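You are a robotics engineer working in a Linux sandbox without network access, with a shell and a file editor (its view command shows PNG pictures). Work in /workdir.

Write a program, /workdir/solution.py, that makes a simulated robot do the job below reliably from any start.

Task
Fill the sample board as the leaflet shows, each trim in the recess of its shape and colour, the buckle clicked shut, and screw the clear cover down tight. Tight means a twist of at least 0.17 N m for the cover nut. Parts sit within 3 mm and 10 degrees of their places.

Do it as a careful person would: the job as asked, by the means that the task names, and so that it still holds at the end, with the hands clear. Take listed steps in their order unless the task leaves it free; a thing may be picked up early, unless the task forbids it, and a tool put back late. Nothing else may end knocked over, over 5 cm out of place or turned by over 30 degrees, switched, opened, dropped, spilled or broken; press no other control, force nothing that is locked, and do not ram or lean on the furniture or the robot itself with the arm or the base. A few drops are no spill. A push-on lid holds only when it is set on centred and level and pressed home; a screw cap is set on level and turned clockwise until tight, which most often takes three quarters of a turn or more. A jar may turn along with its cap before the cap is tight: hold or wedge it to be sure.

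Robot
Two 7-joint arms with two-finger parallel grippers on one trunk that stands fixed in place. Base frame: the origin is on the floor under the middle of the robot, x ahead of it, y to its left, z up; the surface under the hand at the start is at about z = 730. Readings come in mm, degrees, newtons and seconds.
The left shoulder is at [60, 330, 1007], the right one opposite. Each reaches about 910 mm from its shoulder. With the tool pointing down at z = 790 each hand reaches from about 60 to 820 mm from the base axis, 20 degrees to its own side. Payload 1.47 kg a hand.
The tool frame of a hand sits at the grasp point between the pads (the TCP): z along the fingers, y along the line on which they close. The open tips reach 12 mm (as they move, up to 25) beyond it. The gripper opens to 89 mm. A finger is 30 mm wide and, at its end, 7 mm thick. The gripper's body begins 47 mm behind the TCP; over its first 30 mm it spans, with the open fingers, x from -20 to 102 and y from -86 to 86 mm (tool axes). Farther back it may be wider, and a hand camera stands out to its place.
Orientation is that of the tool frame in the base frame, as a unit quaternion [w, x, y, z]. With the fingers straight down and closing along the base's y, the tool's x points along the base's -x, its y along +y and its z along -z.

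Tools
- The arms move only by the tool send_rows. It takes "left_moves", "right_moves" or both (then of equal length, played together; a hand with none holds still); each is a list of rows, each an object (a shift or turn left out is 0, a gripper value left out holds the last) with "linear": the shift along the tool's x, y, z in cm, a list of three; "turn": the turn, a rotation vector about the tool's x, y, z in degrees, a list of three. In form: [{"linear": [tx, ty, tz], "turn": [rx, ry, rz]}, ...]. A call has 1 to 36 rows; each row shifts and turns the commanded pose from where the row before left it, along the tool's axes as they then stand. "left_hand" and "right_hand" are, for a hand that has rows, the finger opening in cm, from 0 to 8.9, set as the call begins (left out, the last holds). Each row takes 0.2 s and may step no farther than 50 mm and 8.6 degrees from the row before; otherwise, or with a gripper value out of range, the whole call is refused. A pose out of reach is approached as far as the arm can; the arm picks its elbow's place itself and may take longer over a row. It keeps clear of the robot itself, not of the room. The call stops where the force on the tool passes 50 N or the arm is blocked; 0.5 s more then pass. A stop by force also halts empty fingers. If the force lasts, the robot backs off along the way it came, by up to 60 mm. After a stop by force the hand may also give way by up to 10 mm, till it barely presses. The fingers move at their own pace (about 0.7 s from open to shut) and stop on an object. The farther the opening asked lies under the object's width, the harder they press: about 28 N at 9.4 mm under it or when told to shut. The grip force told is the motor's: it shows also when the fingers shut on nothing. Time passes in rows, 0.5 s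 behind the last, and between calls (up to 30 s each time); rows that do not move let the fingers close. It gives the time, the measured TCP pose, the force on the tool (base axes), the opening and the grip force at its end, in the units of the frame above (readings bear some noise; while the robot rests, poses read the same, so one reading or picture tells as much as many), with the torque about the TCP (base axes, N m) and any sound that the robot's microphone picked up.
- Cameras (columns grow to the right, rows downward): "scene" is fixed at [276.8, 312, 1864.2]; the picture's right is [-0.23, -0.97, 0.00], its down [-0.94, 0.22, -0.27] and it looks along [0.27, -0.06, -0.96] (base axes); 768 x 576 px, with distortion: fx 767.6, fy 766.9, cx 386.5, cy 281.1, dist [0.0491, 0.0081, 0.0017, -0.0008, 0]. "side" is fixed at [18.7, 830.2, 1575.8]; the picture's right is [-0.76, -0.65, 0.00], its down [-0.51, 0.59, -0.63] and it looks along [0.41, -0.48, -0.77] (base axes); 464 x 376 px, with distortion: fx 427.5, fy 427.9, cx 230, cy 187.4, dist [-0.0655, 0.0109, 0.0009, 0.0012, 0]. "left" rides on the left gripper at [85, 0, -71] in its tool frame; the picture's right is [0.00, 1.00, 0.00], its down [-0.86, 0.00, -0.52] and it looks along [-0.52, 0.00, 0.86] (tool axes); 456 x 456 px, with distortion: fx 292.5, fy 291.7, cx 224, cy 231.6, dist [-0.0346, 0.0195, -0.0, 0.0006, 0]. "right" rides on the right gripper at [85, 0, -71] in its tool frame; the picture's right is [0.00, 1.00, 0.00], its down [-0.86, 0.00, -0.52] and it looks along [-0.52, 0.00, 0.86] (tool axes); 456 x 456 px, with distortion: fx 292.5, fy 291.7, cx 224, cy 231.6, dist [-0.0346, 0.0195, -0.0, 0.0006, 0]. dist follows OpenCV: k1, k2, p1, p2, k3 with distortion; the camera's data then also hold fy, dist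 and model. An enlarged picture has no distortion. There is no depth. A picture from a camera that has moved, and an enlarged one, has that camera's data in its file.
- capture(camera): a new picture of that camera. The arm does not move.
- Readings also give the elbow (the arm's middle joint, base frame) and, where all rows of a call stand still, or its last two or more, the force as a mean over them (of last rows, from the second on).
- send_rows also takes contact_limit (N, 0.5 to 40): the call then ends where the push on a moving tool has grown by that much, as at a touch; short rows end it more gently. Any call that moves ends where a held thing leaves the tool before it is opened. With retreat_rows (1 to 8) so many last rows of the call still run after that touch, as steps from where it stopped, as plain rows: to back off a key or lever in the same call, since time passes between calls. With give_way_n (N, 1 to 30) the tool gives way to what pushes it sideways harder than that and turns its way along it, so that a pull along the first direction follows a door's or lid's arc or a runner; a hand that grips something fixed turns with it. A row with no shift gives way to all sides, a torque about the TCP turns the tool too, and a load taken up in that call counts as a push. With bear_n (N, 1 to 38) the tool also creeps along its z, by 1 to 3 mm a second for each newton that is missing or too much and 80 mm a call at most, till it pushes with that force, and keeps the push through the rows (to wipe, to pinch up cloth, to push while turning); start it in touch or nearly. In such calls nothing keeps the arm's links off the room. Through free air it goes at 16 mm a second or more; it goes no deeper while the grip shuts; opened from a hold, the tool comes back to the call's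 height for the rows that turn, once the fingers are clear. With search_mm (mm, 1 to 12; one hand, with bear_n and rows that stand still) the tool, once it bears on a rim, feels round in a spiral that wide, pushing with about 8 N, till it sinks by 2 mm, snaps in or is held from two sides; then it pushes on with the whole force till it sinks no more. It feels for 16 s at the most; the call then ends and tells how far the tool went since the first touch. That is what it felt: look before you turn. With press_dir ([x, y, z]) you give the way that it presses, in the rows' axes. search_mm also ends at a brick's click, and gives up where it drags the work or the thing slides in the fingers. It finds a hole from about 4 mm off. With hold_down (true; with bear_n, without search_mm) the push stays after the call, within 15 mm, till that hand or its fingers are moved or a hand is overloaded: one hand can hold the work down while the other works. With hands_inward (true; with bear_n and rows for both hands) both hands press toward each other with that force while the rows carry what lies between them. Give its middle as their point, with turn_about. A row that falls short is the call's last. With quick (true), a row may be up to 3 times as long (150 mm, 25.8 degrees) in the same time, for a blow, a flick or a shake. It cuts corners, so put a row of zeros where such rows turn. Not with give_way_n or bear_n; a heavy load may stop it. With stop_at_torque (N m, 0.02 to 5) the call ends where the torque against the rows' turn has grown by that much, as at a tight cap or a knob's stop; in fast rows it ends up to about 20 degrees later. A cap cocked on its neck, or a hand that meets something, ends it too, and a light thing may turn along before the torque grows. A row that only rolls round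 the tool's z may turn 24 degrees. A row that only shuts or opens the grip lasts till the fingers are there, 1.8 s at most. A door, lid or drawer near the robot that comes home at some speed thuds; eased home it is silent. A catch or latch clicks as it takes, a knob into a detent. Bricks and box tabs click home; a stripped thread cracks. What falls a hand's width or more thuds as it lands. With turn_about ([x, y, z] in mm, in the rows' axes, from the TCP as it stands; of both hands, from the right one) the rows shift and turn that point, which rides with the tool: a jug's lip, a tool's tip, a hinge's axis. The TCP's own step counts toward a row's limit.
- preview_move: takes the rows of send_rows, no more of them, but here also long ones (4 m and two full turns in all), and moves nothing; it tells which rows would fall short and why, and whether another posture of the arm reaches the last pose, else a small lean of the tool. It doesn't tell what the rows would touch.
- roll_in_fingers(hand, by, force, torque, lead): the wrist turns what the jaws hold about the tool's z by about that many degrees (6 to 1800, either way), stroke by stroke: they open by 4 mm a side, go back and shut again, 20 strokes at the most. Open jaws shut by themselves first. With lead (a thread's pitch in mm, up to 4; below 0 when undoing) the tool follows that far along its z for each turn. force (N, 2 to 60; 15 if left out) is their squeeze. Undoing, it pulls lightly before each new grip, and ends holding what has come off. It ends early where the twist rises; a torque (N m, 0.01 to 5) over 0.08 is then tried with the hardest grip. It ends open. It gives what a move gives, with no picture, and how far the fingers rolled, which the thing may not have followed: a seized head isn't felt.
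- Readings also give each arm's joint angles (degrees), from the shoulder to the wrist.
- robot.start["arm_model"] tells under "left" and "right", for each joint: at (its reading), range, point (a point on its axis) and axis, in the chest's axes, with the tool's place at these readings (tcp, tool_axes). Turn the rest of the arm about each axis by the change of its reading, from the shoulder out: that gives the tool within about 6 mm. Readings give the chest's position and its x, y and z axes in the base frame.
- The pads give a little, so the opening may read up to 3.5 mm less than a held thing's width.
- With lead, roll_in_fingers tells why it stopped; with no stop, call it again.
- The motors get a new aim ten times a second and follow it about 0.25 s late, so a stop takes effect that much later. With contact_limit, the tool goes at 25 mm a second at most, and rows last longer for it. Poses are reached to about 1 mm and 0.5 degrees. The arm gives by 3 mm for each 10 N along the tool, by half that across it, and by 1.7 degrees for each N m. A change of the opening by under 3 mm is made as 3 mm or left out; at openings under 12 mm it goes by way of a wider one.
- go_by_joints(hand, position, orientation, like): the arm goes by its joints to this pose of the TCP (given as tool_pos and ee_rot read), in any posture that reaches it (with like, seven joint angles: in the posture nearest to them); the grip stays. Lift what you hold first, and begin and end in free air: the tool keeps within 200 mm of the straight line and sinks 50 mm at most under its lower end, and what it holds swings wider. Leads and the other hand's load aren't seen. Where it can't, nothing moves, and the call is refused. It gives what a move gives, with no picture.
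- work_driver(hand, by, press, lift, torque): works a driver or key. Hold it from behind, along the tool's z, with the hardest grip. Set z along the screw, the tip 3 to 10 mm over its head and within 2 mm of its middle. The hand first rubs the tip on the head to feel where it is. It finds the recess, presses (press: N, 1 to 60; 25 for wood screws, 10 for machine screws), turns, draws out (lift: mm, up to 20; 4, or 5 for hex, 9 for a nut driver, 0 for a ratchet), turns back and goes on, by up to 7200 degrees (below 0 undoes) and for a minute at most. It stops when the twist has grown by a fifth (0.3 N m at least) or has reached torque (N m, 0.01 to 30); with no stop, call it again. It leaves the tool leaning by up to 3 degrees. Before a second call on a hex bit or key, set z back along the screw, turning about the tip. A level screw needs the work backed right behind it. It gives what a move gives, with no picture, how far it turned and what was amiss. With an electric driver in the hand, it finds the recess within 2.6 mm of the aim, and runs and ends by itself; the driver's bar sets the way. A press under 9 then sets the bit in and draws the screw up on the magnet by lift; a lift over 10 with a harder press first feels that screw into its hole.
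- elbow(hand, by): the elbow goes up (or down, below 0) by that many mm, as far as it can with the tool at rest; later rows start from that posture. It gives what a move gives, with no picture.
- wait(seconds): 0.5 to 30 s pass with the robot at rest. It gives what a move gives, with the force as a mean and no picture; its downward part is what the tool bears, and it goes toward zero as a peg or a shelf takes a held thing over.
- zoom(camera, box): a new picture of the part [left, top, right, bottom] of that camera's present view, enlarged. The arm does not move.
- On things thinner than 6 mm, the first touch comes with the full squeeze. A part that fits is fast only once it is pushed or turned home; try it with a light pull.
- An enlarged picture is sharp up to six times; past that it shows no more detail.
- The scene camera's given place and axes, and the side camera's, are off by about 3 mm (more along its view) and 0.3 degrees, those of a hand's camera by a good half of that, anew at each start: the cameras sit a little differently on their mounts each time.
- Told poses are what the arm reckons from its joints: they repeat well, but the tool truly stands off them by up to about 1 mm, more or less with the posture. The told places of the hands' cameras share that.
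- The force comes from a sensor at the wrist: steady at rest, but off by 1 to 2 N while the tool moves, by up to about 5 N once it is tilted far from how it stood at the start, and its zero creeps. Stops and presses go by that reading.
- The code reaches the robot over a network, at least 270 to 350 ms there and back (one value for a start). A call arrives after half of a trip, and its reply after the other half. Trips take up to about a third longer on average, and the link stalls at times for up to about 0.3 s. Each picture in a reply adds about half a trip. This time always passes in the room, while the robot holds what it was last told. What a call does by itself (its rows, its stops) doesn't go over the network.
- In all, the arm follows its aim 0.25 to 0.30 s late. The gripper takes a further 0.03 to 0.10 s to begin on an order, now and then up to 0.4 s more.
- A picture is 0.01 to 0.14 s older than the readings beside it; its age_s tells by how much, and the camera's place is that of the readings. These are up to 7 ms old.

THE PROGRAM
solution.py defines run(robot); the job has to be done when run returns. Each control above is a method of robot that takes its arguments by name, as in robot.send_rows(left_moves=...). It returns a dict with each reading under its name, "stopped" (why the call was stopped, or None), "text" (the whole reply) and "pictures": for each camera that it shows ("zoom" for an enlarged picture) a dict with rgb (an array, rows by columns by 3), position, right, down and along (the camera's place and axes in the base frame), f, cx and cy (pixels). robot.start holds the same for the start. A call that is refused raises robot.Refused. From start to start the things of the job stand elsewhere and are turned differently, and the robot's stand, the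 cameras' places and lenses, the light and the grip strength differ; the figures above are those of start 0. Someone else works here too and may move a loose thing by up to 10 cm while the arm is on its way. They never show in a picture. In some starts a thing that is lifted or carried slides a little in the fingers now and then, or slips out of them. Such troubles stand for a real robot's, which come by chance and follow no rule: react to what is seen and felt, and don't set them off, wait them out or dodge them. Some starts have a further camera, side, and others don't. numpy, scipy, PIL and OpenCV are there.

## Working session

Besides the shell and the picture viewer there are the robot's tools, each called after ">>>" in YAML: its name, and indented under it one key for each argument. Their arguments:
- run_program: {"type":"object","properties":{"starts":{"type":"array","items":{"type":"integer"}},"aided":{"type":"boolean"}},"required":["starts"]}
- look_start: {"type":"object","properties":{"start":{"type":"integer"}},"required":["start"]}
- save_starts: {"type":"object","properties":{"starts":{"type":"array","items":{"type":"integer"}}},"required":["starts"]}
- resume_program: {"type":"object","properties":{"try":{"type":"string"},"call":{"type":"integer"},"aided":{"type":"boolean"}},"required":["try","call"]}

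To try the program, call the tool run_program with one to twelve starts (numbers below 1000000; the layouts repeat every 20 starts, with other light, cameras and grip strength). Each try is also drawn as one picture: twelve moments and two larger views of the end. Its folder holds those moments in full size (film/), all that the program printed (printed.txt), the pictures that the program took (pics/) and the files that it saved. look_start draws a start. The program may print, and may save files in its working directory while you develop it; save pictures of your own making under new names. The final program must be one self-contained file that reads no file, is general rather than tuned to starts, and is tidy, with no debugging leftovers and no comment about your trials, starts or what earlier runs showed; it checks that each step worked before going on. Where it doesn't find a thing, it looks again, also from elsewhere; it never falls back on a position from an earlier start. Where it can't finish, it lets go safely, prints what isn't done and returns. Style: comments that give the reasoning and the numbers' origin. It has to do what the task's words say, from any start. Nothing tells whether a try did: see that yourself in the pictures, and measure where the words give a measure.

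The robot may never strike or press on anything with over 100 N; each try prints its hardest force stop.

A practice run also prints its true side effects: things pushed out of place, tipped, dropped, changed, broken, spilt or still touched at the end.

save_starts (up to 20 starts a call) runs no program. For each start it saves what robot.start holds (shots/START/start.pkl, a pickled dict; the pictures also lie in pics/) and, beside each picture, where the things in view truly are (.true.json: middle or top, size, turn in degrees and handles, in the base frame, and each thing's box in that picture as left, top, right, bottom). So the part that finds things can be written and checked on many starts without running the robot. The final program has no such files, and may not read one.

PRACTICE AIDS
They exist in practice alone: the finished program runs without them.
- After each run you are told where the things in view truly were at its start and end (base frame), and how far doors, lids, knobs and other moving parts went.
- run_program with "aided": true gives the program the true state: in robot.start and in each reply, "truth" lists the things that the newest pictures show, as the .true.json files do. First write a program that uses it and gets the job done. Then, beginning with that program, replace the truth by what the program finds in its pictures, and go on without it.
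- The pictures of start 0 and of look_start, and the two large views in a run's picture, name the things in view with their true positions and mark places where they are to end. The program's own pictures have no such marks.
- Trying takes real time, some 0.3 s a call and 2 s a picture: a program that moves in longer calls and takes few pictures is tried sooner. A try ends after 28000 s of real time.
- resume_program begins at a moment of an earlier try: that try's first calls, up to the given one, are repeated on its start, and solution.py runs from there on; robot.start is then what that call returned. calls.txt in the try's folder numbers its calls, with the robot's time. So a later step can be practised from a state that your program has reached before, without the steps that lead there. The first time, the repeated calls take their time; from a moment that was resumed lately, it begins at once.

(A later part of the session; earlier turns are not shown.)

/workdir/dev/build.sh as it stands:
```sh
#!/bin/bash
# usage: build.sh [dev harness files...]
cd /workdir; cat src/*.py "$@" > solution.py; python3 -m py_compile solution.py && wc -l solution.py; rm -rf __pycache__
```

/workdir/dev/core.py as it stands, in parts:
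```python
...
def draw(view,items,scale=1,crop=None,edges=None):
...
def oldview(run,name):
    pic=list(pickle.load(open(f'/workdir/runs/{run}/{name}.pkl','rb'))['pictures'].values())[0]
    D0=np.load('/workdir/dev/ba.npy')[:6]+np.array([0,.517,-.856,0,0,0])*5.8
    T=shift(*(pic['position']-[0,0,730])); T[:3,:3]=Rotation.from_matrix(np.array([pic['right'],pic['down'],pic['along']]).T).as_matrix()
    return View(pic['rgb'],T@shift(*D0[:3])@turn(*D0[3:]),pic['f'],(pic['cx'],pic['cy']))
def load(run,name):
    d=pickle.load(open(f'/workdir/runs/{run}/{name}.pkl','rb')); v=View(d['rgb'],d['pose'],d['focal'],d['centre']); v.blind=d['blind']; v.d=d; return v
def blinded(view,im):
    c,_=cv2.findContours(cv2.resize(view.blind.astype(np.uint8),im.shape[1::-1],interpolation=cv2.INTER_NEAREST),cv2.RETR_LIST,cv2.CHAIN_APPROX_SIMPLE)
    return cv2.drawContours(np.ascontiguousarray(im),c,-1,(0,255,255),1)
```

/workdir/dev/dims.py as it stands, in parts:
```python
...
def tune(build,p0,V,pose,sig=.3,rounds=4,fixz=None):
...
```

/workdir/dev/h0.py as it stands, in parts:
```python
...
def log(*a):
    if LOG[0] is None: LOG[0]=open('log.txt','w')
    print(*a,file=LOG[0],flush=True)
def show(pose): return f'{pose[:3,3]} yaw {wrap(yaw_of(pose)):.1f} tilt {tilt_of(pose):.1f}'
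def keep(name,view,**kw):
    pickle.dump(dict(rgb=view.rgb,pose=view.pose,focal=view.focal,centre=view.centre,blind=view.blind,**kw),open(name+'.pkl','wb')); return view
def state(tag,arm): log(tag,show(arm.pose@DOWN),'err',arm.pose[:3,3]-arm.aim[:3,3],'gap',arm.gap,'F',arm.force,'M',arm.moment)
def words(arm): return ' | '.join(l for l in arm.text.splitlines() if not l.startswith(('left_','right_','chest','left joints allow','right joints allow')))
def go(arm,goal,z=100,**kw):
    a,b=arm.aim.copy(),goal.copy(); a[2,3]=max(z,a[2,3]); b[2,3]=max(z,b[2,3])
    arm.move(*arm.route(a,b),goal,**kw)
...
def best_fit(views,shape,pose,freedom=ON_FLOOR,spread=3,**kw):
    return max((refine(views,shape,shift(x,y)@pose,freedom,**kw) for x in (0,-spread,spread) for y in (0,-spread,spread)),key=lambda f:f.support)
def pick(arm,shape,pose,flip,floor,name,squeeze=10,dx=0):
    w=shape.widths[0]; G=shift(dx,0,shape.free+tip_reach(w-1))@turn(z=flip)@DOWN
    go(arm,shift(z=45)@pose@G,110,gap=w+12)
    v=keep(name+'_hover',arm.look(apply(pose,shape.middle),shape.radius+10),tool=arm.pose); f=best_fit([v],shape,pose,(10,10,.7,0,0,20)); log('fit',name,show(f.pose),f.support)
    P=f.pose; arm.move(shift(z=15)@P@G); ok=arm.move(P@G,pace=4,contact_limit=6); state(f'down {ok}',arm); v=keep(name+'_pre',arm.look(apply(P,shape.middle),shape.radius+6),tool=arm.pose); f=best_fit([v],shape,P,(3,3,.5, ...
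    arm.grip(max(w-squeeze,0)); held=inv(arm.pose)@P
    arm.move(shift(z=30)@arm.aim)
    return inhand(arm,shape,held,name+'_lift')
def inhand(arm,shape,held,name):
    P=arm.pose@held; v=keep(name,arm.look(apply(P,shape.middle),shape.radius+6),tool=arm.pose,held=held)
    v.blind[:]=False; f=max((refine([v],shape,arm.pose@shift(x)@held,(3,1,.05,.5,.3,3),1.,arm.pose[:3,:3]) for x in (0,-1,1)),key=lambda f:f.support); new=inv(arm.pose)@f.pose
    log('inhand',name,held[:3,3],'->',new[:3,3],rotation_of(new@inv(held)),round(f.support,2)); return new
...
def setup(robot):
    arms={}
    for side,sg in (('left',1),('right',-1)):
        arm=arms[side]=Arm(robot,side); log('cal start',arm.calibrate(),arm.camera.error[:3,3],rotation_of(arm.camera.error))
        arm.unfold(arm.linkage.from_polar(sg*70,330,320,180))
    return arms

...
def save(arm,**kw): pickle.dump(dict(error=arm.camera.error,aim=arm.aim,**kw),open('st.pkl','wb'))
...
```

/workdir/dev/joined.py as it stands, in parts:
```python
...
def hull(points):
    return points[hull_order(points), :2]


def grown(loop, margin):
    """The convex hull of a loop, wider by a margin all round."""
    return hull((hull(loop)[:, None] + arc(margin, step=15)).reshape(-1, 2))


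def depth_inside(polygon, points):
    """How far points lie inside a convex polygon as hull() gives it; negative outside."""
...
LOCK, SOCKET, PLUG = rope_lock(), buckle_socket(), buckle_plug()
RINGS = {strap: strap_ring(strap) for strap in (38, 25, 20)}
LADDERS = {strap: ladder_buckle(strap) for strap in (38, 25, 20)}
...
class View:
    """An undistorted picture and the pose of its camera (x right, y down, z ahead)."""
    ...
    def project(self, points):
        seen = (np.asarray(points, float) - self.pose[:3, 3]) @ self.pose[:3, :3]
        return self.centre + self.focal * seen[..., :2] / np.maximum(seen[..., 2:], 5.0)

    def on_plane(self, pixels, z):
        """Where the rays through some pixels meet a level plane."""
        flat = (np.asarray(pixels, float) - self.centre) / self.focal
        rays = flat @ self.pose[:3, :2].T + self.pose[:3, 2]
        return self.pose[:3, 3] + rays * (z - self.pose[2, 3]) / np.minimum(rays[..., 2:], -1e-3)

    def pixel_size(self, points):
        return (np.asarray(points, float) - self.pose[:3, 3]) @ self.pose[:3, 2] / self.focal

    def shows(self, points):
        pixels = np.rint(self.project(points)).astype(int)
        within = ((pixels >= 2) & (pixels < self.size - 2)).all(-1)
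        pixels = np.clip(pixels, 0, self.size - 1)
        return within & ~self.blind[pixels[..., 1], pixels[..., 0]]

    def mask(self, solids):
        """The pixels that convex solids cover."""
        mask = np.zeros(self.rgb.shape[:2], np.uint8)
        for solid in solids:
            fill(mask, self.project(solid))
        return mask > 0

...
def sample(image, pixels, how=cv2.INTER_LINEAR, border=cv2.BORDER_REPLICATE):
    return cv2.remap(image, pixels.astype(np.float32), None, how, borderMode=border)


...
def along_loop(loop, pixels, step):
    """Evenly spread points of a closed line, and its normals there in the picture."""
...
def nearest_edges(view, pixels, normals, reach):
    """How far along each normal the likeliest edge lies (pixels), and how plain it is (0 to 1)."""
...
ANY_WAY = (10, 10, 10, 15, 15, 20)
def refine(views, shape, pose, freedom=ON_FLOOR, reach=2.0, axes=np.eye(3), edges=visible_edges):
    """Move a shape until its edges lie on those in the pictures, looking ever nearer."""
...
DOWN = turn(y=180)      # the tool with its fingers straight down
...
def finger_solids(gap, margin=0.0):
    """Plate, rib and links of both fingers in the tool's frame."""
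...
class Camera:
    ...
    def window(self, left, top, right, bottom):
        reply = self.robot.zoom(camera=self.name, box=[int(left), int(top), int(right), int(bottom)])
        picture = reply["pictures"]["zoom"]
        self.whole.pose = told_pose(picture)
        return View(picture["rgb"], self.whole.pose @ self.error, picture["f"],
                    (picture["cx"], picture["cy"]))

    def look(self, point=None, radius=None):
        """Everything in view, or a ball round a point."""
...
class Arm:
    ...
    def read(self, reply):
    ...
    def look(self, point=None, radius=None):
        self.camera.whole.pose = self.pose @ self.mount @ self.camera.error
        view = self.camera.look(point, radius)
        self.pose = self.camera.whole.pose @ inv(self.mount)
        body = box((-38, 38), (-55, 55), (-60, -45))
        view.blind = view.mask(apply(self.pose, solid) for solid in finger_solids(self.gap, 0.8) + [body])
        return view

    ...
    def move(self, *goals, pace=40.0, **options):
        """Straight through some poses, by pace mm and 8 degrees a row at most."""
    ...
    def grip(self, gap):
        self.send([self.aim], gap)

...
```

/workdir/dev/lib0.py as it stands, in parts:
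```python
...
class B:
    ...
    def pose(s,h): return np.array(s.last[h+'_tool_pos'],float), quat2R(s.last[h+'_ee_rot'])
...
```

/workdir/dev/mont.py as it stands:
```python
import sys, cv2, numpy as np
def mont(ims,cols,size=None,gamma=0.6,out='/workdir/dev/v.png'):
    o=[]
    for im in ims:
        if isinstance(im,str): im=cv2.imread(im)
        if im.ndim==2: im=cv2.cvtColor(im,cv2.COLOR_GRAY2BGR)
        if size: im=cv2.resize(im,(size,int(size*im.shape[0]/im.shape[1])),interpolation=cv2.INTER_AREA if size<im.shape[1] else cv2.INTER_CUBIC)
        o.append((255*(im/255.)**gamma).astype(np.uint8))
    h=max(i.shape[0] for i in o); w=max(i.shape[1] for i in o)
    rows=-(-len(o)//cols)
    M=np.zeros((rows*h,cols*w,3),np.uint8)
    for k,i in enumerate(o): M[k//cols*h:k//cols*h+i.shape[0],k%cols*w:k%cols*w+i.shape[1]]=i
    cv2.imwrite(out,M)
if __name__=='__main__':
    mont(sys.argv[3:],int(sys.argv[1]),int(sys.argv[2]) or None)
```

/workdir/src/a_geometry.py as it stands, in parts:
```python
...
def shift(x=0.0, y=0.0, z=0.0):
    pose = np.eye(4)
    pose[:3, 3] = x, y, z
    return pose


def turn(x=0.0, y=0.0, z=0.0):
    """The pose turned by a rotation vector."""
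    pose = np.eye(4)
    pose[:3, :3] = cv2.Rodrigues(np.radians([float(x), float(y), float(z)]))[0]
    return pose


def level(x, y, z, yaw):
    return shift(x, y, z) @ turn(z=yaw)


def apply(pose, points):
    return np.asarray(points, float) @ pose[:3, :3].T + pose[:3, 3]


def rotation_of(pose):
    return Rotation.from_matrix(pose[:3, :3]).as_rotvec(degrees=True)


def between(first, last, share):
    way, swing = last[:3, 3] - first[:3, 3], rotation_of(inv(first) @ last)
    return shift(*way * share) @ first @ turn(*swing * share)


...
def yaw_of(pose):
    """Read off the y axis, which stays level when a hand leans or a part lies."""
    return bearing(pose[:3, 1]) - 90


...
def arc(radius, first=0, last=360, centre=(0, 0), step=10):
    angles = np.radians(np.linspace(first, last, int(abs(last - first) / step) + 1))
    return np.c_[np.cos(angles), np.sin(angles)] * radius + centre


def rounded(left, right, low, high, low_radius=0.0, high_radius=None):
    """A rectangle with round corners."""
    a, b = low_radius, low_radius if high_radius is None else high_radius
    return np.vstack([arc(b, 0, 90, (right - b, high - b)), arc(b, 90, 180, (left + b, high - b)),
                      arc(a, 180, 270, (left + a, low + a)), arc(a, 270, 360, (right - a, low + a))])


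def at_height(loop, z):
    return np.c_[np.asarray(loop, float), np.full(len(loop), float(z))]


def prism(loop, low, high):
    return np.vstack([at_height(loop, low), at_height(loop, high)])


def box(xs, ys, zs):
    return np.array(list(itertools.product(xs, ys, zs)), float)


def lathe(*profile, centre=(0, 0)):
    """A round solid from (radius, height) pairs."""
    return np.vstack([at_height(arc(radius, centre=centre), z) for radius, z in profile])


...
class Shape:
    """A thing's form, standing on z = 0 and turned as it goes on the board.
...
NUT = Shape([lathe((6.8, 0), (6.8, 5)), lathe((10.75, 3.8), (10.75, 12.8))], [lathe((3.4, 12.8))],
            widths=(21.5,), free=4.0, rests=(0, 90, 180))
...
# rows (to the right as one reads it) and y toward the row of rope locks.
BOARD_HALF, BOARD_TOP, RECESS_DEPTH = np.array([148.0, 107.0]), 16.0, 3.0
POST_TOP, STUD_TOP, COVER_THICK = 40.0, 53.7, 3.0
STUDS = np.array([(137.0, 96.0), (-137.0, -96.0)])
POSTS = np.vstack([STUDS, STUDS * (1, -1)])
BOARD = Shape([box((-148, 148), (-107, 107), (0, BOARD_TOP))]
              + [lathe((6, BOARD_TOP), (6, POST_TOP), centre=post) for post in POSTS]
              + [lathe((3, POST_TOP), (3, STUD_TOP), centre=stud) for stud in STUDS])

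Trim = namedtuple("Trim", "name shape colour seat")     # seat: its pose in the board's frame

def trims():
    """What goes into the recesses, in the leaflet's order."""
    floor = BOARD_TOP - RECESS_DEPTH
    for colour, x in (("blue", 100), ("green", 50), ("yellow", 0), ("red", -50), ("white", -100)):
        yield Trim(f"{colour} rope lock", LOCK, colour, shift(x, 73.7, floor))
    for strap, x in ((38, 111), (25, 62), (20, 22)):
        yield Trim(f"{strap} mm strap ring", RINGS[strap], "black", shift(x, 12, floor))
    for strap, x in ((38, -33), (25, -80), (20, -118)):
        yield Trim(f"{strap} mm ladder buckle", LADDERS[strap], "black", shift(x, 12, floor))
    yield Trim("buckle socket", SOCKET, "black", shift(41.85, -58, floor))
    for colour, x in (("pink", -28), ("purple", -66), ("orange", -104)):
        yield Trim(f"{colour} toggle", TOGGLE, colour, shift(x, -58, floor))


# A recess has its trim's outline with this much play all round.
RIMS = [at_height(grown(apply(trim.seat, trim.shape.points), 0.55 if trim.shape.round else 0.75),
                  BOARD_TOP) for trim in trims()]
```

View /workdir/dev/v.png

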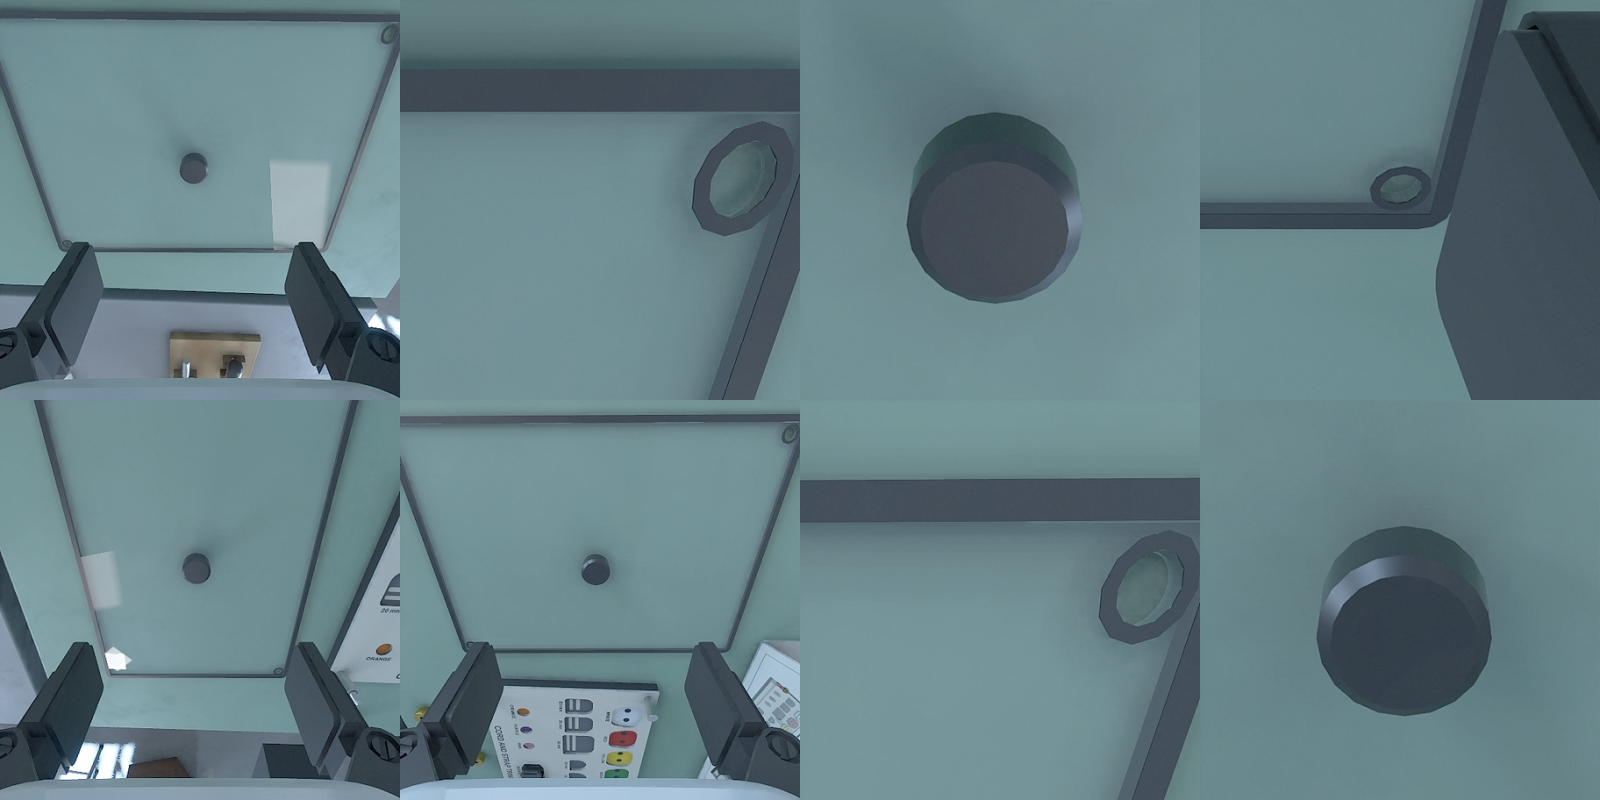

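```bash
cd /workdir; sed -i 's/np.array(\[148.0, 107.0\]), 16.0, 3.0/np.array([148.0, 107.0]), 15.0, 3.0/; s/= 40.0, 53.7, 3.0/= 41.0, 53.7, 3.0/' src/a_geometry.py; cd dev; cat > t3.py <<'E'
from dims import *
r='011_start0'; W=[]
for yaw in (-90,0,180):
    V=[load(r,f'board{yaw}_{k}') for k in range(4)]; B=level(514.3,299.5,0,-90.1)
    f=refine(V,BOARD,B,(5,5,5,3,3,3),2.5,edges=recess_edges); f=refine(V,BOARD,f.pose,(5,5,5,3,3,3),.6,edges=recess_edges); T=V[0].d['tool']
    w=np.degrees(np.cross(f.pose[:3,2],(0,0,1))); W.append(T[:3,:3].T@w); print(yaw,show(f.pose),f.support,W[-1])
Wm=np.mean(W,0)
def fixed(r,n):
    v=load(r,n); T=v.d['tool']; v.pose=T@shift(z=8)@turn(*Wm)@shift(z=-8)@inv(T)@v.pose; return v
A=[]
for yaw in (-90,0,180):
    V=[fixed(r,f'board{yaw}_{k}') for k in range(4)]
    f=refine(V,BOARD,B,(5,5,5,0,0,3),2.5,edges=recess_edges); f=refine(V,BOARD,f.pose,(5,5,5,0,0,3),.6,edges=recess_edges); g=refine(V,BOARD,f.pose,(5,5,5,0,0,3),1.); print(show(f.pose),yaw_of(f.pose),f.support,'| outline',show(g.pose),g.support)
    for v in V: v.pose=inv(f.pose)@v.pose
    A+=V
def post(r,h,c,rs,hs,cs): return Shape([lathe((r,0),(r,h-c),(r-c,h)),lathe((rs,20),(rs,hs-cs),(rs-cs,hs))])
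V=[]
for v in A:
    for s in STUDS:
        if v.shows(lathe((7,15),(7,55),centre=s)).all(): V.append(View(v.rgb,shift(*-s)@v.pose,v.focal,v.centre))
print(len(V)); sh,P=tune(post,[6,26,.5,3,38.7,.5],V,shift(z=15),sig=.1,fixz=0)
ims=[draw(v,[(sh,p)],crop=(apply(p,sh.middle),25,400)) for v,p in zip(V,P)][:4]
# cover
def cover(a,b,r,h,w,ro,ri,hu,hv,kr,kz0,kz1,kt,kz2):
    return Shape([prism(rounded(-a,a,-b,b,r),0,h)],[at_height(rounded(w-a,a-w,w-b,b-w),h)]+[at_height(arc(q,centre=(s*hu,s*hv)),h) for q in (ro,ri) for s in (1,-1)])
C=level(539,604,0,3); ORT=[]
for k,j in ((0,1),(2,0)):
    v=fixed('010_start0',f'cover{k}'); z=fixed('010_start0',f'cover{k}_{j}'); sh=cover(148,107,5,3,4,6,4,137,96,12,10,22.5,9.7,25)
    f=refine([v,z],sh,C,(5,5,0,0,0,3),2); print(show(f.pose),f.support)
    s=1 if j==0 else -1; g=np.mgrid[122:152:.075,81:111:.075].T*s
    ims.append((255*(sample(z.rgb,z.project(apply(f.pose,np.dstack([g,np.full(g.shape[:2],3.)]))))[:,:,::-1]/255.)**.6).astype(np.uint8)); ims.append(draw(z,[(sh,f.pose)],400/456))
mont(ims,4,None,1)
E
python3 t3.py
```

```text
-90 [515.43 299.03  -0.23] yaw -90.1 tilt 0.2 0.8292014818221345 [ 0.07 -0.16 -0.  ]
0 [514.71 299.57  -0.05] yaw -90.1 tilt 0.1 0.8797096965523205 [-0.08  0.1   0.  ]
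180 [514.67 297.99  -0.34] yaw -90.1 tilt 0.1 0.8147964809185266 [ 0.04 -0.09  0.  ]
[515.28 299.06  -0.23] yaw -90.2 tilt 0.0 -90.16842926642961 0.8278171479162032 | outline [514.48 298.92  -0.15] yaw -90.1 tilt 0.0 0.8050196629922014
[514.69 299.55   0.12] yaw -90.1 tilt 0.0 -90.10974604917891 0.8703589854587969 | outline [514.82 299.16  -0.01] yaw -90.1 tilt 0.0 0.9514800752713535
[514.71 298.14  -0.37] yaw -90.1 tilt 0.0 -90.11567426634497 0.8119556022372476 | outline [514.82 297.53  -0.11] yaw -90.1 tilt 0.0 0.9431820788871684
2Traceback (most recent call last):
  File "/workdir/dev/t3.py", line 21, in <module>
    print(len(V)); sh,P=tune(post,[6,26,.5,3,38.7,.5],V,shift(z=15),sig=.1,fixz=0)
                        ~~~~^^^^^^^^^^^^^^^^^^^^^^^^^^^^^^^^^^^^^^^^^^^^^^^^^^^^^^
  File "/workdir/dev/dims.py", line 10, in tune
    p,nr=visible_edges(v,sh,P); w=apply(P,p); px=v.project(w); o,f=nearest_edges(v,px,nr,(.6 if r<2 else .3)/v.pixel_size(P[:3,3])); f&=v.shows(w)
                                                                                                                                     ^^^^^^^^^^^^^
TypeError: ufunc 'bitwise_and' not supported for the input types, and the inputs could not be safely coerced to any supported types according to the casting rule ''safe''
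```

View /workdir/dev/v.png

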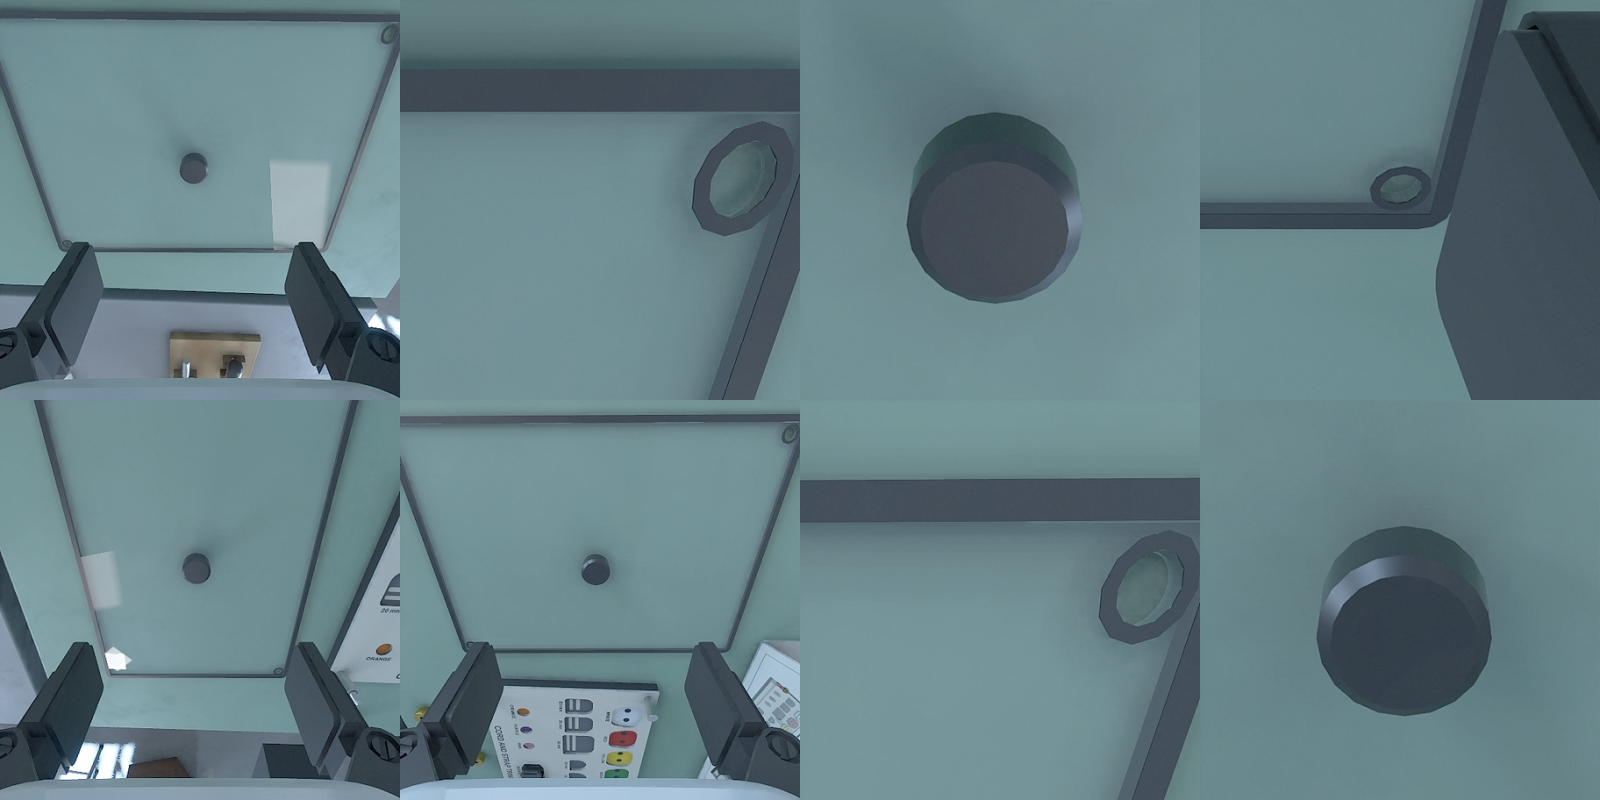

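```bash
cd /workdir/dev; sed -i 's/f&=v.shows(w)/f=(f>.3)\&v.shows(w)/' dims.py; cat > t3.py <<'E'
from dims import *
r='011_start0'; B=level(514.5,299.2,0,-90.1); A=[]
sets=[[load(r,f'board{yaw}_{k}') for k in range(4)] for yaw in (-90,0,180)]+[[oldview('004_start0',f'bd{k}_{i}{j}') for i in range(3) for j in range(2)] for k in range(6)]
for V in sets:
    f=refine(V,BOARD,B,(5,5,5,.3,.3,3),2.5,edges=recess_edges); f=refine(V,BOARD,f.pose,(5,5,5,.3,.3,3),.6,edges=recess_edges); print(show(f.pose),f.support)
    for v in V: v.pose=inv(f.pose)@v.pose
    A+=V
def meas(loop,z,near,reach):
    out=[]; loop=hull(loop); w,n=along_loop(at_height(loop,z),loop,1.0); nw=np.c_[n,0*n[:,0]]
    for v in A:
        d=v.pose[:3,3]-w; s=(d*nw).sum(1)/d[:,2]; ok=v.shows(w)&((s>.02) if near else (s<-.05))
        if ok.sum()<3: continue
        px=v.project(w[ok]); t=v.project(w[ok]+np.cross([0,0,1],nw[ok])*.1)-px; nr=t[:,::-1]*(1,-1); nr/=norm(nr,axis=1)[:,None]
        o,f=nearest_edges(v,px,nr,reach/v.pixel_size(w[ok]).mean()); out.append(v.on_plane((px+o[:,None]*nr)[f>.5],z)[:,:2])
    return np.vstack(out)
def fit(name,build,p0,near=True):
    p=np.array(p0,float)
    for reach in (1.2,.5):
        P=meas(build(*p),15,near,reach); r=least_squares(lambda d:depth_inside(hull(build(*(p+d-10))),P),p*0+10,loss='cauchy',f_scale=.1,diff_step=1e-3); p=p+r.x-10
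    print(name,p,len(r.fun),(abs(r.fun)<.2).mean().round(2))
fit('board',lambda a,b,c,d:rounded(a,b,c,d),[-148,148,-107,107],False)
for u in (-100,-50,0,50,100): fit('lock',lambda u,v,c:grown(LOCK.points,c)+(u,v),[u,73.7,.7])
for s,u in ((20,-118),(25,-80),(38,-33)): fit('lad',lambda u,v,c:grown(LADDERS[s].points,c)+(u,v),[u,12,.75])
for s,u in ((20,22),(25,62),(38,111)): fit('ring',lambda u,v,c:grown(RINGS[s].points,c)+(u,v),[u,12,.75])
for u in (-104,-66,-28): fit('tog',lambda u,v,r:arc(r,step=5)+(u,v),[u,-58,8.1])
fit('sock',lambda u,v,c:grown(SOCKET.points,c)+(u,v),[42,-58,.7])
def post(r,h,c,rs,hs,cs): return Shape([lathe((r,0),(r,h-c),(r-c,h)),lathe((rs,20),(rs,hs-cs),(rs-cs,hs))])
ims=[]
for s in STUDS:
    V=[v for v in A if v.shows(lathe((4,25),(4,55),centre=s)).all()]; print(len(V))
    if len(V)>1: sh,P=tune(post,[6,25.5,.5,3,38.7,.5],V,shift(*s,15),sig=.1,fixz=0); ims+=[draw(v,[(sh,p)],crop=(apply(p,sh.middle),25,400)) for v,p in zip(V,P)][:2]
def cover(a,b,r,h,w,ro,ri,hu,hv,kr,kz0,kz1,kt,kz2):
    return Shape([prism(rounded(-a,a,-b,b,r),0,h)],[at_height(rounded(w-a,a-w,w-b,b-w),h)]+[at_height(arc(q,centre=(s*hu,s*hv)),h) for q in (ro,ri) for s in (1,-1)])
C=level(539,604,0,3)
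for k,j in ((0,1),(2,0)):
    v=load('010_start0',f'cover{k}'); z=load('010_start0',f'cover{k}_{j}'); sh=cover(148,107,5,3,4,6,4,137,96,12,10,22.5,9.7,25)
    f=refine([v,z],sh,C,(5,5,0,0,0,3),2); print(show(f.pose),f.support)
    s=1 if j==0 else -1; g=np.mgrid[122:152:.075,81:111:.075].T*s
    ims.append((255*(sample(z.rgb,z.project(apply(f.pose,np.dstack([g,np.full(g.shape[:2],3.)]))))[:,:,::-1]/255.)**.6).astype(np.uint8)); ims.append(draw(z,[(sh,f.pose)],400/456))
mont(ims,4,None,1)
E
python3 t3.py | sed 's/  */ /g'
```

```text
[515.42 299.03 -0.23] yaw -90.1 tilt 0.2 0.8306073858630163
[514.71 299.57 -0.05] yaw -90.1 tilt 0.1 0.8796513402339623
[514.67 298. -0.35] yaw -90.1 tilt 0.1 0.8147612742414483
[514.68 298.91 0.77] yaw -90.0 tilt 0.1 0.7837496506640069
[514.82 299.18 0.44] yaw -90.0 tilt 0.1 0.7653516058860582
[514.54 299.12 0.57] yaw -90.1 tilt 0.1 0.6821677216180192
[514.87 298.69 0.36] yaw -90.0 tilt 0.3 0.8033894076118481
[514.65 299.08 0.97] yaw -90.0 tilt 0.2 0.7865826648596277
[514.43 299.22 0.84] yaw -90.0 tilt 0.1 0.76655097945155
board [-147.93 148.06 -106.98 107.26] 5266 0.88
lock [-99.98 73.55 0.82] 282 1.0
lock [-50.01 73.54 0.77] 583 1.0
lock [-0.01 73.56 0.78] 628 1.0
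lock [49.98 73.57 0.79] 479 1.0
lock [99.99 73.59 0.8 ] 585 1.0
lad [-117.99 12.07 0.86] 389 0.95
lad [-80. 12.09 0.84] 609 1.0
lad [-33.02 12.1 0.84] 1117 1.0
ring [21.99 12.11 0.86] 541 1.0
ring [61.97 12.1 0.88] 483 0.99
ring [111.01 12.11 0.91] 618 0.98
tog [-104. -57.89 8.12] 178 1.0
tog [-66.01 -57.88 8.1 ] 220 0.99
tog [-28.03 -57.89 8.11] 315 1.0
sock [ 41.97 -58.04 0.99] 583 0.99
3
[5.97, 25.66, 0.3, 2.94, 39.12, 1.14] [-0.06 0.06 0.01 0.15] inl 0.84 maxoff 0.04
3
[5.98, 25.93, 0.32, 3.07, 38.84, 0.85] [ 0.15 0.17 -0.04 0.02] inl 0.88 maxoff 0.06
[540.29 602.09 -0. ] yaw 2.7 tilt 0.0 0.7431366977597207
[539.75 604.1 0. ] yaw 2.7 tilt 0.0 0.7201789114010331
```

View /workdir/dev/v.png

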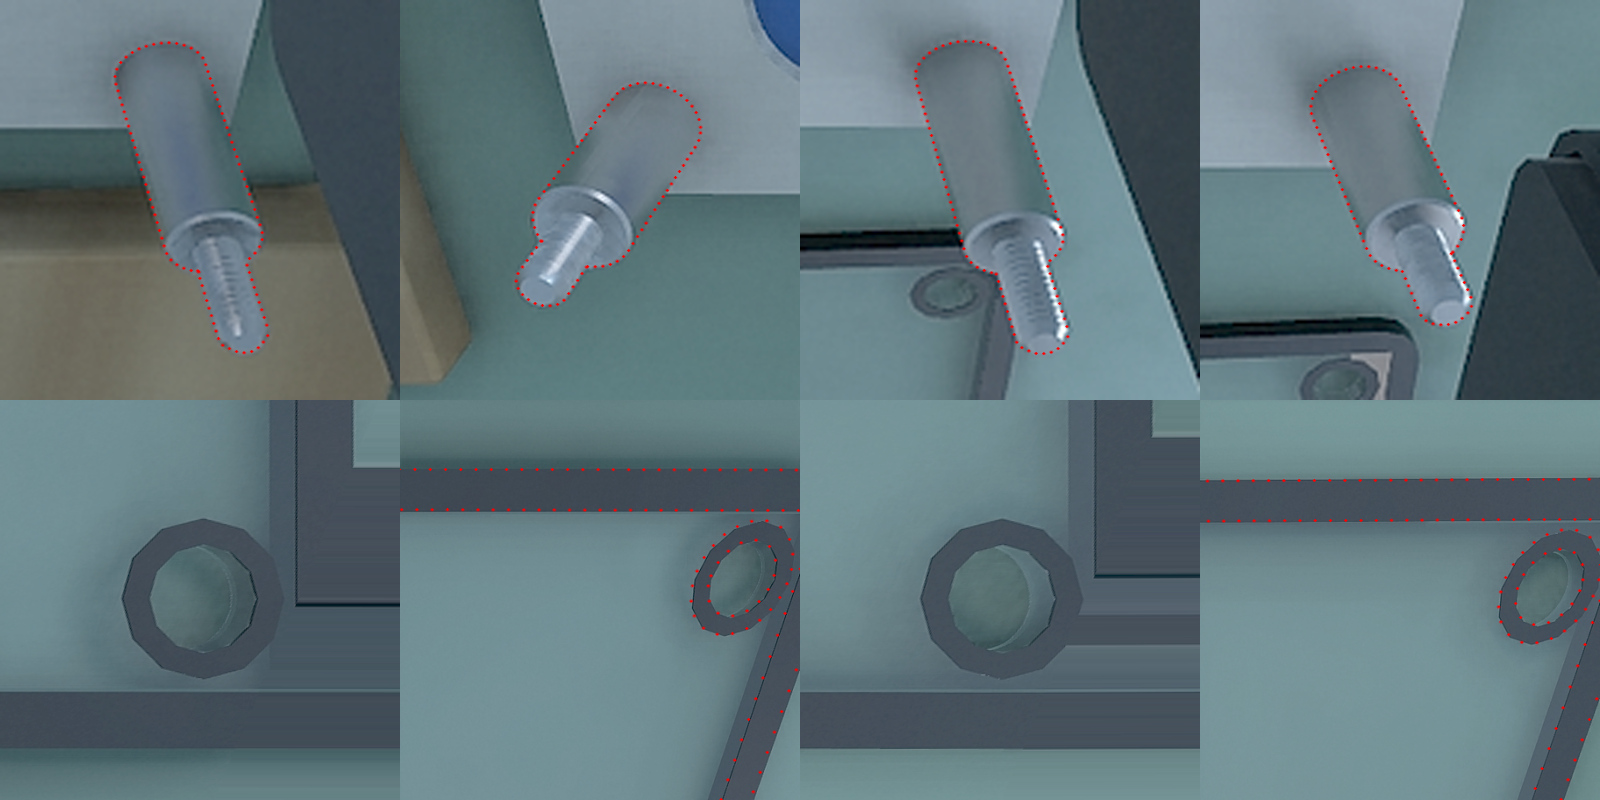

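```bash
cd /workdir; python3 - <<'E'
s=open('src/a_geometry.py').read()
s=s.replace("= 41.0, 53.7, 3.0","= 41.0, 54.0, 3.0").replace("shift(x, 73.7, floor)","shift(x, 73.45, floor)").replace("shift(41.85, -58, floor)","shift(42, -58, floor)")
s=s.replace("0.55 if trim.shape.round else 0.75","0.6 if trim.shape.round else 0.85")
a=s.index("BOARD = Shape("); b=s.index("Trim = namedtuple")
s=s[:a]+'''POST = lathe((6, BOARD_TOP), (6, POST_TOP - 0.5), (5.5, POST_TOP))
STUD = Shape([POST, lathe((3, POST_TOP - 3), (3, STUD_TOP - 1), (2, STUD_TOP))])
BOARD = Shape([prism(rounded(-148, 148, -107, 107), 0, BOARD_TOP)]
              + [POST + (*post, 0) for post in POSTS] + [STUD.solids[1] + (*stud, 0) for stud in STUDS],
              [at_height(rounded(-148, 148, -107, 107), BOARD_TOP)])
# The clear cover shows by its dark frame, the rings round its holes and its knob.
KNOB = Shape([lathe((12, 10), (12, 22.7), (9.7, 25))], widths=(24.0,), free=7.0)
COVER = Shape([prism(rounded(-148, 148, -107, 107, 5), 0, COVER_THICK)],
              [at_height(rounded(-144, 144, -103, 103), COVER_THICK)]
              + [lathe((radius, COVER_THICK), centre=stud) for radius in (3.9, 5.9) for stud in STUDS])

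'''+s[b:]
open('src/a_geometry.py','w').write(s)
E
cat > dev/e1.py <<'E'
def tiles(arm):
    w,h=arm.camera.whole.size; V=[]
    for a,b in itertools.product((0,.5),(0,.35)):
        v=arm.camera.window(a*w,b*h,(a+.5)*w,(b+.5)*h); v.blind=v.mask(apply(arm.pose,s) for s in finger_solids(arm.gap,1.5)+[box((-38, 38), (-55, 55), (-60, -45))]); V.append(v)
    return V
def experiment(robot):
    arm=setup(robot)['left']; B=level(514.3,299.5,0,-90.1); F=[]
    for yaw in (0,180):
        go(arm,shift(z=190)@B@turn(z=yaw)@DOWN); f=refine(tiles(arm),BOARD,B,(5,5,1,0,0,3)); F.append(f.pose); log(show(f.pose),f.support)
    B=between(*F,.5); d=arm.pose[:3,:3].T@(B[:3,3]-F[1][:3,3]); w=np.degrees(np.cross((0,0,1),d)/(190-15-8)); log(w)
    arm.camera.error=inv(arm.mount)@shift(z=8)@turn(*w)@shift(z=-8)@arm.mount@arm.camera.error
    C=level(539,604,0,3); G=shift(z=KNOB.free+24.8)@turn(z=180)@DOWN
    go(arm,shift(z=160)@C@G); f=refine(tiles(arm),COVER,C,(5,5,1,0,0,3)); C=f.pose; log('cover',show(C),yaw_of(C),f.support)
    arm.move(shift(z=25)@C@G,gap=40); arm.move(C@G,pace=4,contact_limit=5)
    f=refine([keep('knob',arm.look(apply(C,(0,0,18)),25))],KNOB,C,(3,3,.3,0,0,0)); log('knob',show(f.pose),f.support)
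    arm.grip(0); held=inv(arm.pose)@C; state('grip',arm); log(arm.text)
    def fit(n,held):
        V=tiles(arm); keep(n,arm.look(),tool=arm.pose,held=held); f=refine(V,COVER,arm.pose@held,(.3,.3,.3,1,3,3),2,arm.pose[:3,:3]); new=inv(arm.pose)@f.pose; log(n,new[:3,3],rotation_of(new@inv(held)),f.support); return new
    fit('gripped',held); arm.move(shift(z=70)@arm.aim,pace=10); state('lift',arm); held=fit('lifted',held)
    goal=B@shift(z=POST_TOP)@inv(held)
    go(arm,shift(z=22)@goal,100,pace=25); state('over',arm); held=fit('over',held); goal=B@shift(z=POST_TOP)@inv(held)
    arm.move(shift(z=16)@goal); ok=arm.move(shift(z=-2)@goal,pace=1,contact_limit=3); log(ok,show(inv(B)@arm.pose@held)); state('set',arm)
    arm.grip(40); arm.move(shift(z=140)@arm.aim); V=tiles(arm); keep('done',arm.look()); f=refine(V,COVER,B@shift(z=POST_TOP),ANY_WAY); log('result',show(inv(B)@f.pose),f.support)
    held=pick(arm,NUT,level(370.6,275.4,0,180),0,0,'nut')
    S=B@shift(*STUDS[1]); goal=level(*S[:2,3],STUD_TOP,180)@inv(held); go(arm,shift(z=22)@goal,115)
    held=inhand(arm,NUT,held,'nut_over'); v=arm.look(apply(S,(0,0,45)),30); v.blind|=v.mask(apply(arm.pose@held,s) for s in NUT.solids); keep('stud',v,S=S)
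    f=best_fit([v],Shape(STUD.solids,[lathe((r,44)) for r in (3.9,5.9)]),S,(3,3,.3,0,0,0),1,reach=1.); log('stud',f.pose[:3,3]-S[:3,3],f.support); S=f.pose
    goal=level(*S[:2,3],STUD_TOP,180)@inv(held); arm.move(shift(z=3)@goal); ok=arm.move(shift(z=-12)@goal,pace=1,contact_limit=3); log(ok,show(inv(S)@arm.pose@held)); state('on',arm)
    save(arm,B=B,S=S,held=held); keep('on',arm.look(apply(S,(0,0,52)),25))
    for k in range(4):
        r=arm.read(robot.roll_in_fingers(hand='left',by=1080,lead=1,torque=.25)); log(words(arm),show(inv(S)@arm.pose@held),r['stopped'],[k for k in r if not k.startswith(('left','right'))]); state('rolled',arm); keep(f'roll{k}',arm.look(apply(S,(0,0,52)),25))
E
dev/build.sh dev/h0.py dev/e1.py
```

```text
734 solution.py
```

>>> run_program:
  starts: [0]
  aided: true

```text
start 0: the program ran to its end; ended at 118 s after 73 calls; force stops 0; side effects: none; picture: runs/012_start0/film.png
truly, at the start (base frame, mm): sample rope lock middle [346.0, 138.0, 736.0], turned -75.0 degrees; sample rope lock middle [406.0, 9.0, 736.0], turned 149.0 degrees; sample rope lock middle [334.0, 34.0, 736.0], turned -130.0 degrees; sample rope lock middle [524.0, -184.0, 736.0], turned 56.0 degrees; sample rope lock middle [738.0, 49.0, 736.0], turned 119.0 degrees; narrow ladder buckle middle [508.0, -7.0, 753.0], turned -88.0 degrees; medium ladder buckle middle [510.0, -67.0, 753.0], turned -88.0 degrees; wide ladder buckle middle [506.0, 68.0, 753.0], turned -88.0 degrees; narrow strap ring middle [571.0, 79.0, 752.0], turned -88.0 degrees; medium strap ring middle [575.0, -66.0, 752.0], turned -88.0 degrees; wide strap ring middle [573.0, 9.0, 752.0], turned -88.0 degrees; barrel toggle middle [443.0, -93.0, 743.0],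 turned -92.0 degrees; barrel toggle middle [312.0, 226.0, 743.0], turned 136.0 degrees; barrel toggle middle [367.0, -145.0, 743.0], turned 98.0 degrees; buckle socket middle [396.0, -77.0, 737.0], turned 11.0 degrees; board cover middle [539.0, 604.0, 743.0], turned 3.0 degrees
truly, at the end (base frame, mm): sample rope lock middle [346.0, 138.0, 736.0], turned -75.0 degrees; sample rope lock middle [406.0, 9.0, 736.0], turned 149.0 degrees; sample rope lock middle [334.0, 34.0, 736.0], turned -130.0 degrees; sample rope lock middle [524.0, -184.0, 736.0], turned 56.0 degrees; sample rope lock middle [738.0, 49.0, 736.0], turned 119.0 degrees; narrow ladder buckle middle [508.0, -7.0, 753.0], turned -88.0 degrees; medium ladder buckle middle [510.0, -67.0, 753.0], turned -88.0 degrees; wide ladder buckle middle [506.0, 68.0, 753.0], turned -88.0 degrees; narrow strap ring middle [571.0, 79.0, 752.0], turned -88.0 degrees; medium strap ring middle [575.0, -66.0, 752.0], turned -88.0 degrees; wide strap ring middle [573.0, 9.0, 752.0], turned -88.0 degrees; barrel toggle middle [443.0, -93.0, 743.0], turned -92.0 degrees; barrel toggle middle [312.0, 226.0, 743.0], turned 136.0 degrees; barrel toggle middle [367.0, -145.0, 743.0], turned 98.0 degrees; buckle socket middle [396.0, -77.0, 737.0], turned 11.0 degrees; board cover middle [516.0, 300.0, 783.0], turned -90.0 degrees
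```

```bash
cd /workdir; R=$(ls -d runs/*|tail -1); cut -c1-530 $R/log.txt | sed 's/  */ /g' | tail -n +3 | grep -v -e '^right' -e ^chest; cd dev; python3 - <<E
from core import *
import os
ims=[]
for n in ('gripped','over','done','stud','on','roll0','roll1','roll3'):
    if not os.path.exists('../$R/'+n+'.pkl'): continue
    v=load('$R'[5:],n); ims.append(blinded(v,draw(v,[(COVER,v.d['tool']@v.d['held'])] if 'held' in v.d else [])))
mont(ims,4,None,1)
E
```

```text
[514.84 299.69 0.04] yaw -90.1 tilt 0.0 0.9728358550975014
[515.31 297.87 -0.04] yaw -90.1 tilt 0.0 0.9745833482391592
[-0.08 -0.31 0. ]
cover [539.76 602.71 0.2 ] yaw 2.8 tilt 0.0 2.750110962385861 0.754186937097311
knob [539.43 602.81 -0.19] yaw 2.8 tilt 0.0 0.6994561361807143
grip [540.3 603.2 31.9] yaw -177.5 tilt 0.1 err [0.29 0.3 0.01] gap 23.9 F [-0.3 0.3 0.4] M [-0.24 -0.06 -0.1 ]
clock: 42.3
left_tool_pos: [540.3, 603.2, 761.9]
left_ee_rot: [0.0, 1.0, 0.022, 0.001]
left_wrist_force: [-0.3, 0.3, 0.4]
left_mean force: [-0.28, 0.02, 0.2]
left_moment: [-0.24, -0.06, -0.1]
left_finger_gap: 23.9
left_grip_force: 27.8
left_joint angles: [-43.1, 33.3, 14.5, 108.6, -12.4, 39.6, -18.8]
left_elbow: [216.8, 459.1, 1224.1]
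left joints allow a turn about the tool's z of: [180.0, -240.0]
gripped [-0.64 0.33 31.8 ] [ 0.22 -0.32 -0.09] 0.8231173616093962
lift [540.6 603.4 101.8] yaw -177.4 tilt 0.1 err [ 0.33 0.29 -0.05] gap 23.9 F [ 0.1 0.2 -2.6] M [-0.02 0.01 0. ]
lifted [-0.64 0.35 31.84] [ 0.2 -0.26 -0.04] 0.8610410058228308
over [515.5 298.6 94.6] yaw 89.7 tilt 0.3 err [-0.01 0.08 -0.07] gap 23.9 F [-0.2 -0.1 -2.5] M [ 0.01 -0.03 0.01]
over [-0.64 0.31 31.83] [-0.16 -0.02 0.26] 0.8439374631109602
False [-0.07 0.11 41.17] yaw -0.2 tilt 0.2
set [515.5 298.3 73. ] yaw 89.7 tilt 0.2 err [0. 0. 0.] gap 23.9 F [-0.1 0.2 -2.7] M [-0.04 -0.02 0. ]
result [-0.13 0.98 41.12] yaw 0.0 tilt 0.1 0.8993664121252959
fit nut [370.19 275.57 -0.76] yaw -178.5 tilt 0.0 0.9287578520062743
down True [370.2 276.1 28.5] yaw -178.7 tilt 0.1 err [0.01 0.4 0.27] gap 33.2 F [0. 0. 0.2] M [0.01 0.01 0.01]
pre [370.31 275.27 -0.33] yaw -179.8 tilt 0.0 0.7363239598910062
inhand nut_lift [-0.01 0.88 28.93] -> [-0.39 0.06 28.93] [-0.07 -0.13 -0.2 ] 0.94
inhand nut_over [-0.39 0.06 28.93] -> [-0.39 0.05 28.93] [-0.04 -0.11 -0.51] 0.95
stud [0.81 0.46 0.04] 0.5631268255503383
False [ 0.35 0.23 53.24] yaw -89.9 tilt 0.2
on [420.6 436. 82.2] yaw -179.5 tilt 0.6 err [0. 0. 0.] gap 21.3 F [-0.5 -0.1 0.2] M [ 0. -0.04 0.01]
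clock: 108.3 | fingers rolled: 130.0 | strokes: 2 | stopped: the grip shut on nothing [ 0.32 1.59 50.24] yaw -40.2 tilt 0.2 the grip shut on nothing ['stopped', 'text', 'clock', 'chest position', 'chest axes', 'fingers rolled', 'strokes', 'truth', 'pictures']
rolled [421.9 436.3 79.2] yaw -129.8 tilt 0.4 err [ 1.3 0.3 -3. ] gap 0.0 F [-0.1 0.1 0. ] M [-0.01 -0.02 0.01]
clock: 111.2 | fingers rolled: 0.0 | strokes: 0 | stopped: the jaws are shut, and hold nothing [ 0.32 1.59 50.24] yaw -40.2 tilt 0.2 the jaws are shut, and hold nothing ['stopped', 'text', 'clock', 'chest position', 'chest axes', 'fingers rolled', 'strokes', 'truth', 'pictures']
rolled [421.9 436.3 79.2] yaw -129.8 tilt 0.4 err [ 1.3 0.3 -3. ] gap 0.0 F [-0.2 -0.1 0.2] M [ 0.01 -0.03 0. ]
clock: 114.1 | fingers rolled: 0.0 | strokes: 0 | stopped: the jaws are shut, and hold nothing [ 0.32 1.59 50.24] yaw -40.2 tilt 0.2 the jaws are shut, and hold nothing ['stopped', 'text', 'clock', 'chest position', 'chest axes', 'fingers rolled', 'strokes', 'truth', 'pictures']
rolled [421.9 436.3 79.2] yaw -129.8 tilt 0.4 err [ 1.3 0.3 -3. ] gap 0.0 F [-0.2 -0.1 -0.1] M [ 0.01 -0.04 0.01]
clock: 117.2 | fingers rolled: 0.0 | strokes: 0 | stopped: the jaws are shut, and hold nothing [ 0.32 1.59 50.24] yaw -40.2 tilt 0.2 the jaws are shut, and hold nothing ['stopped', 'text', 'clock', 'chest position', 'chest axes', 'fingers rolled', 'strokes', 'truth', 'pictures']
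rolled [421.9 436.3 79.2] yaw -129.8 tilt 0.4 err [ 1.3 0.3 -3. ] gap 0.0 F [-0.2 -0.1 0.1] M [ 0.01 -0.04 0.01]
```

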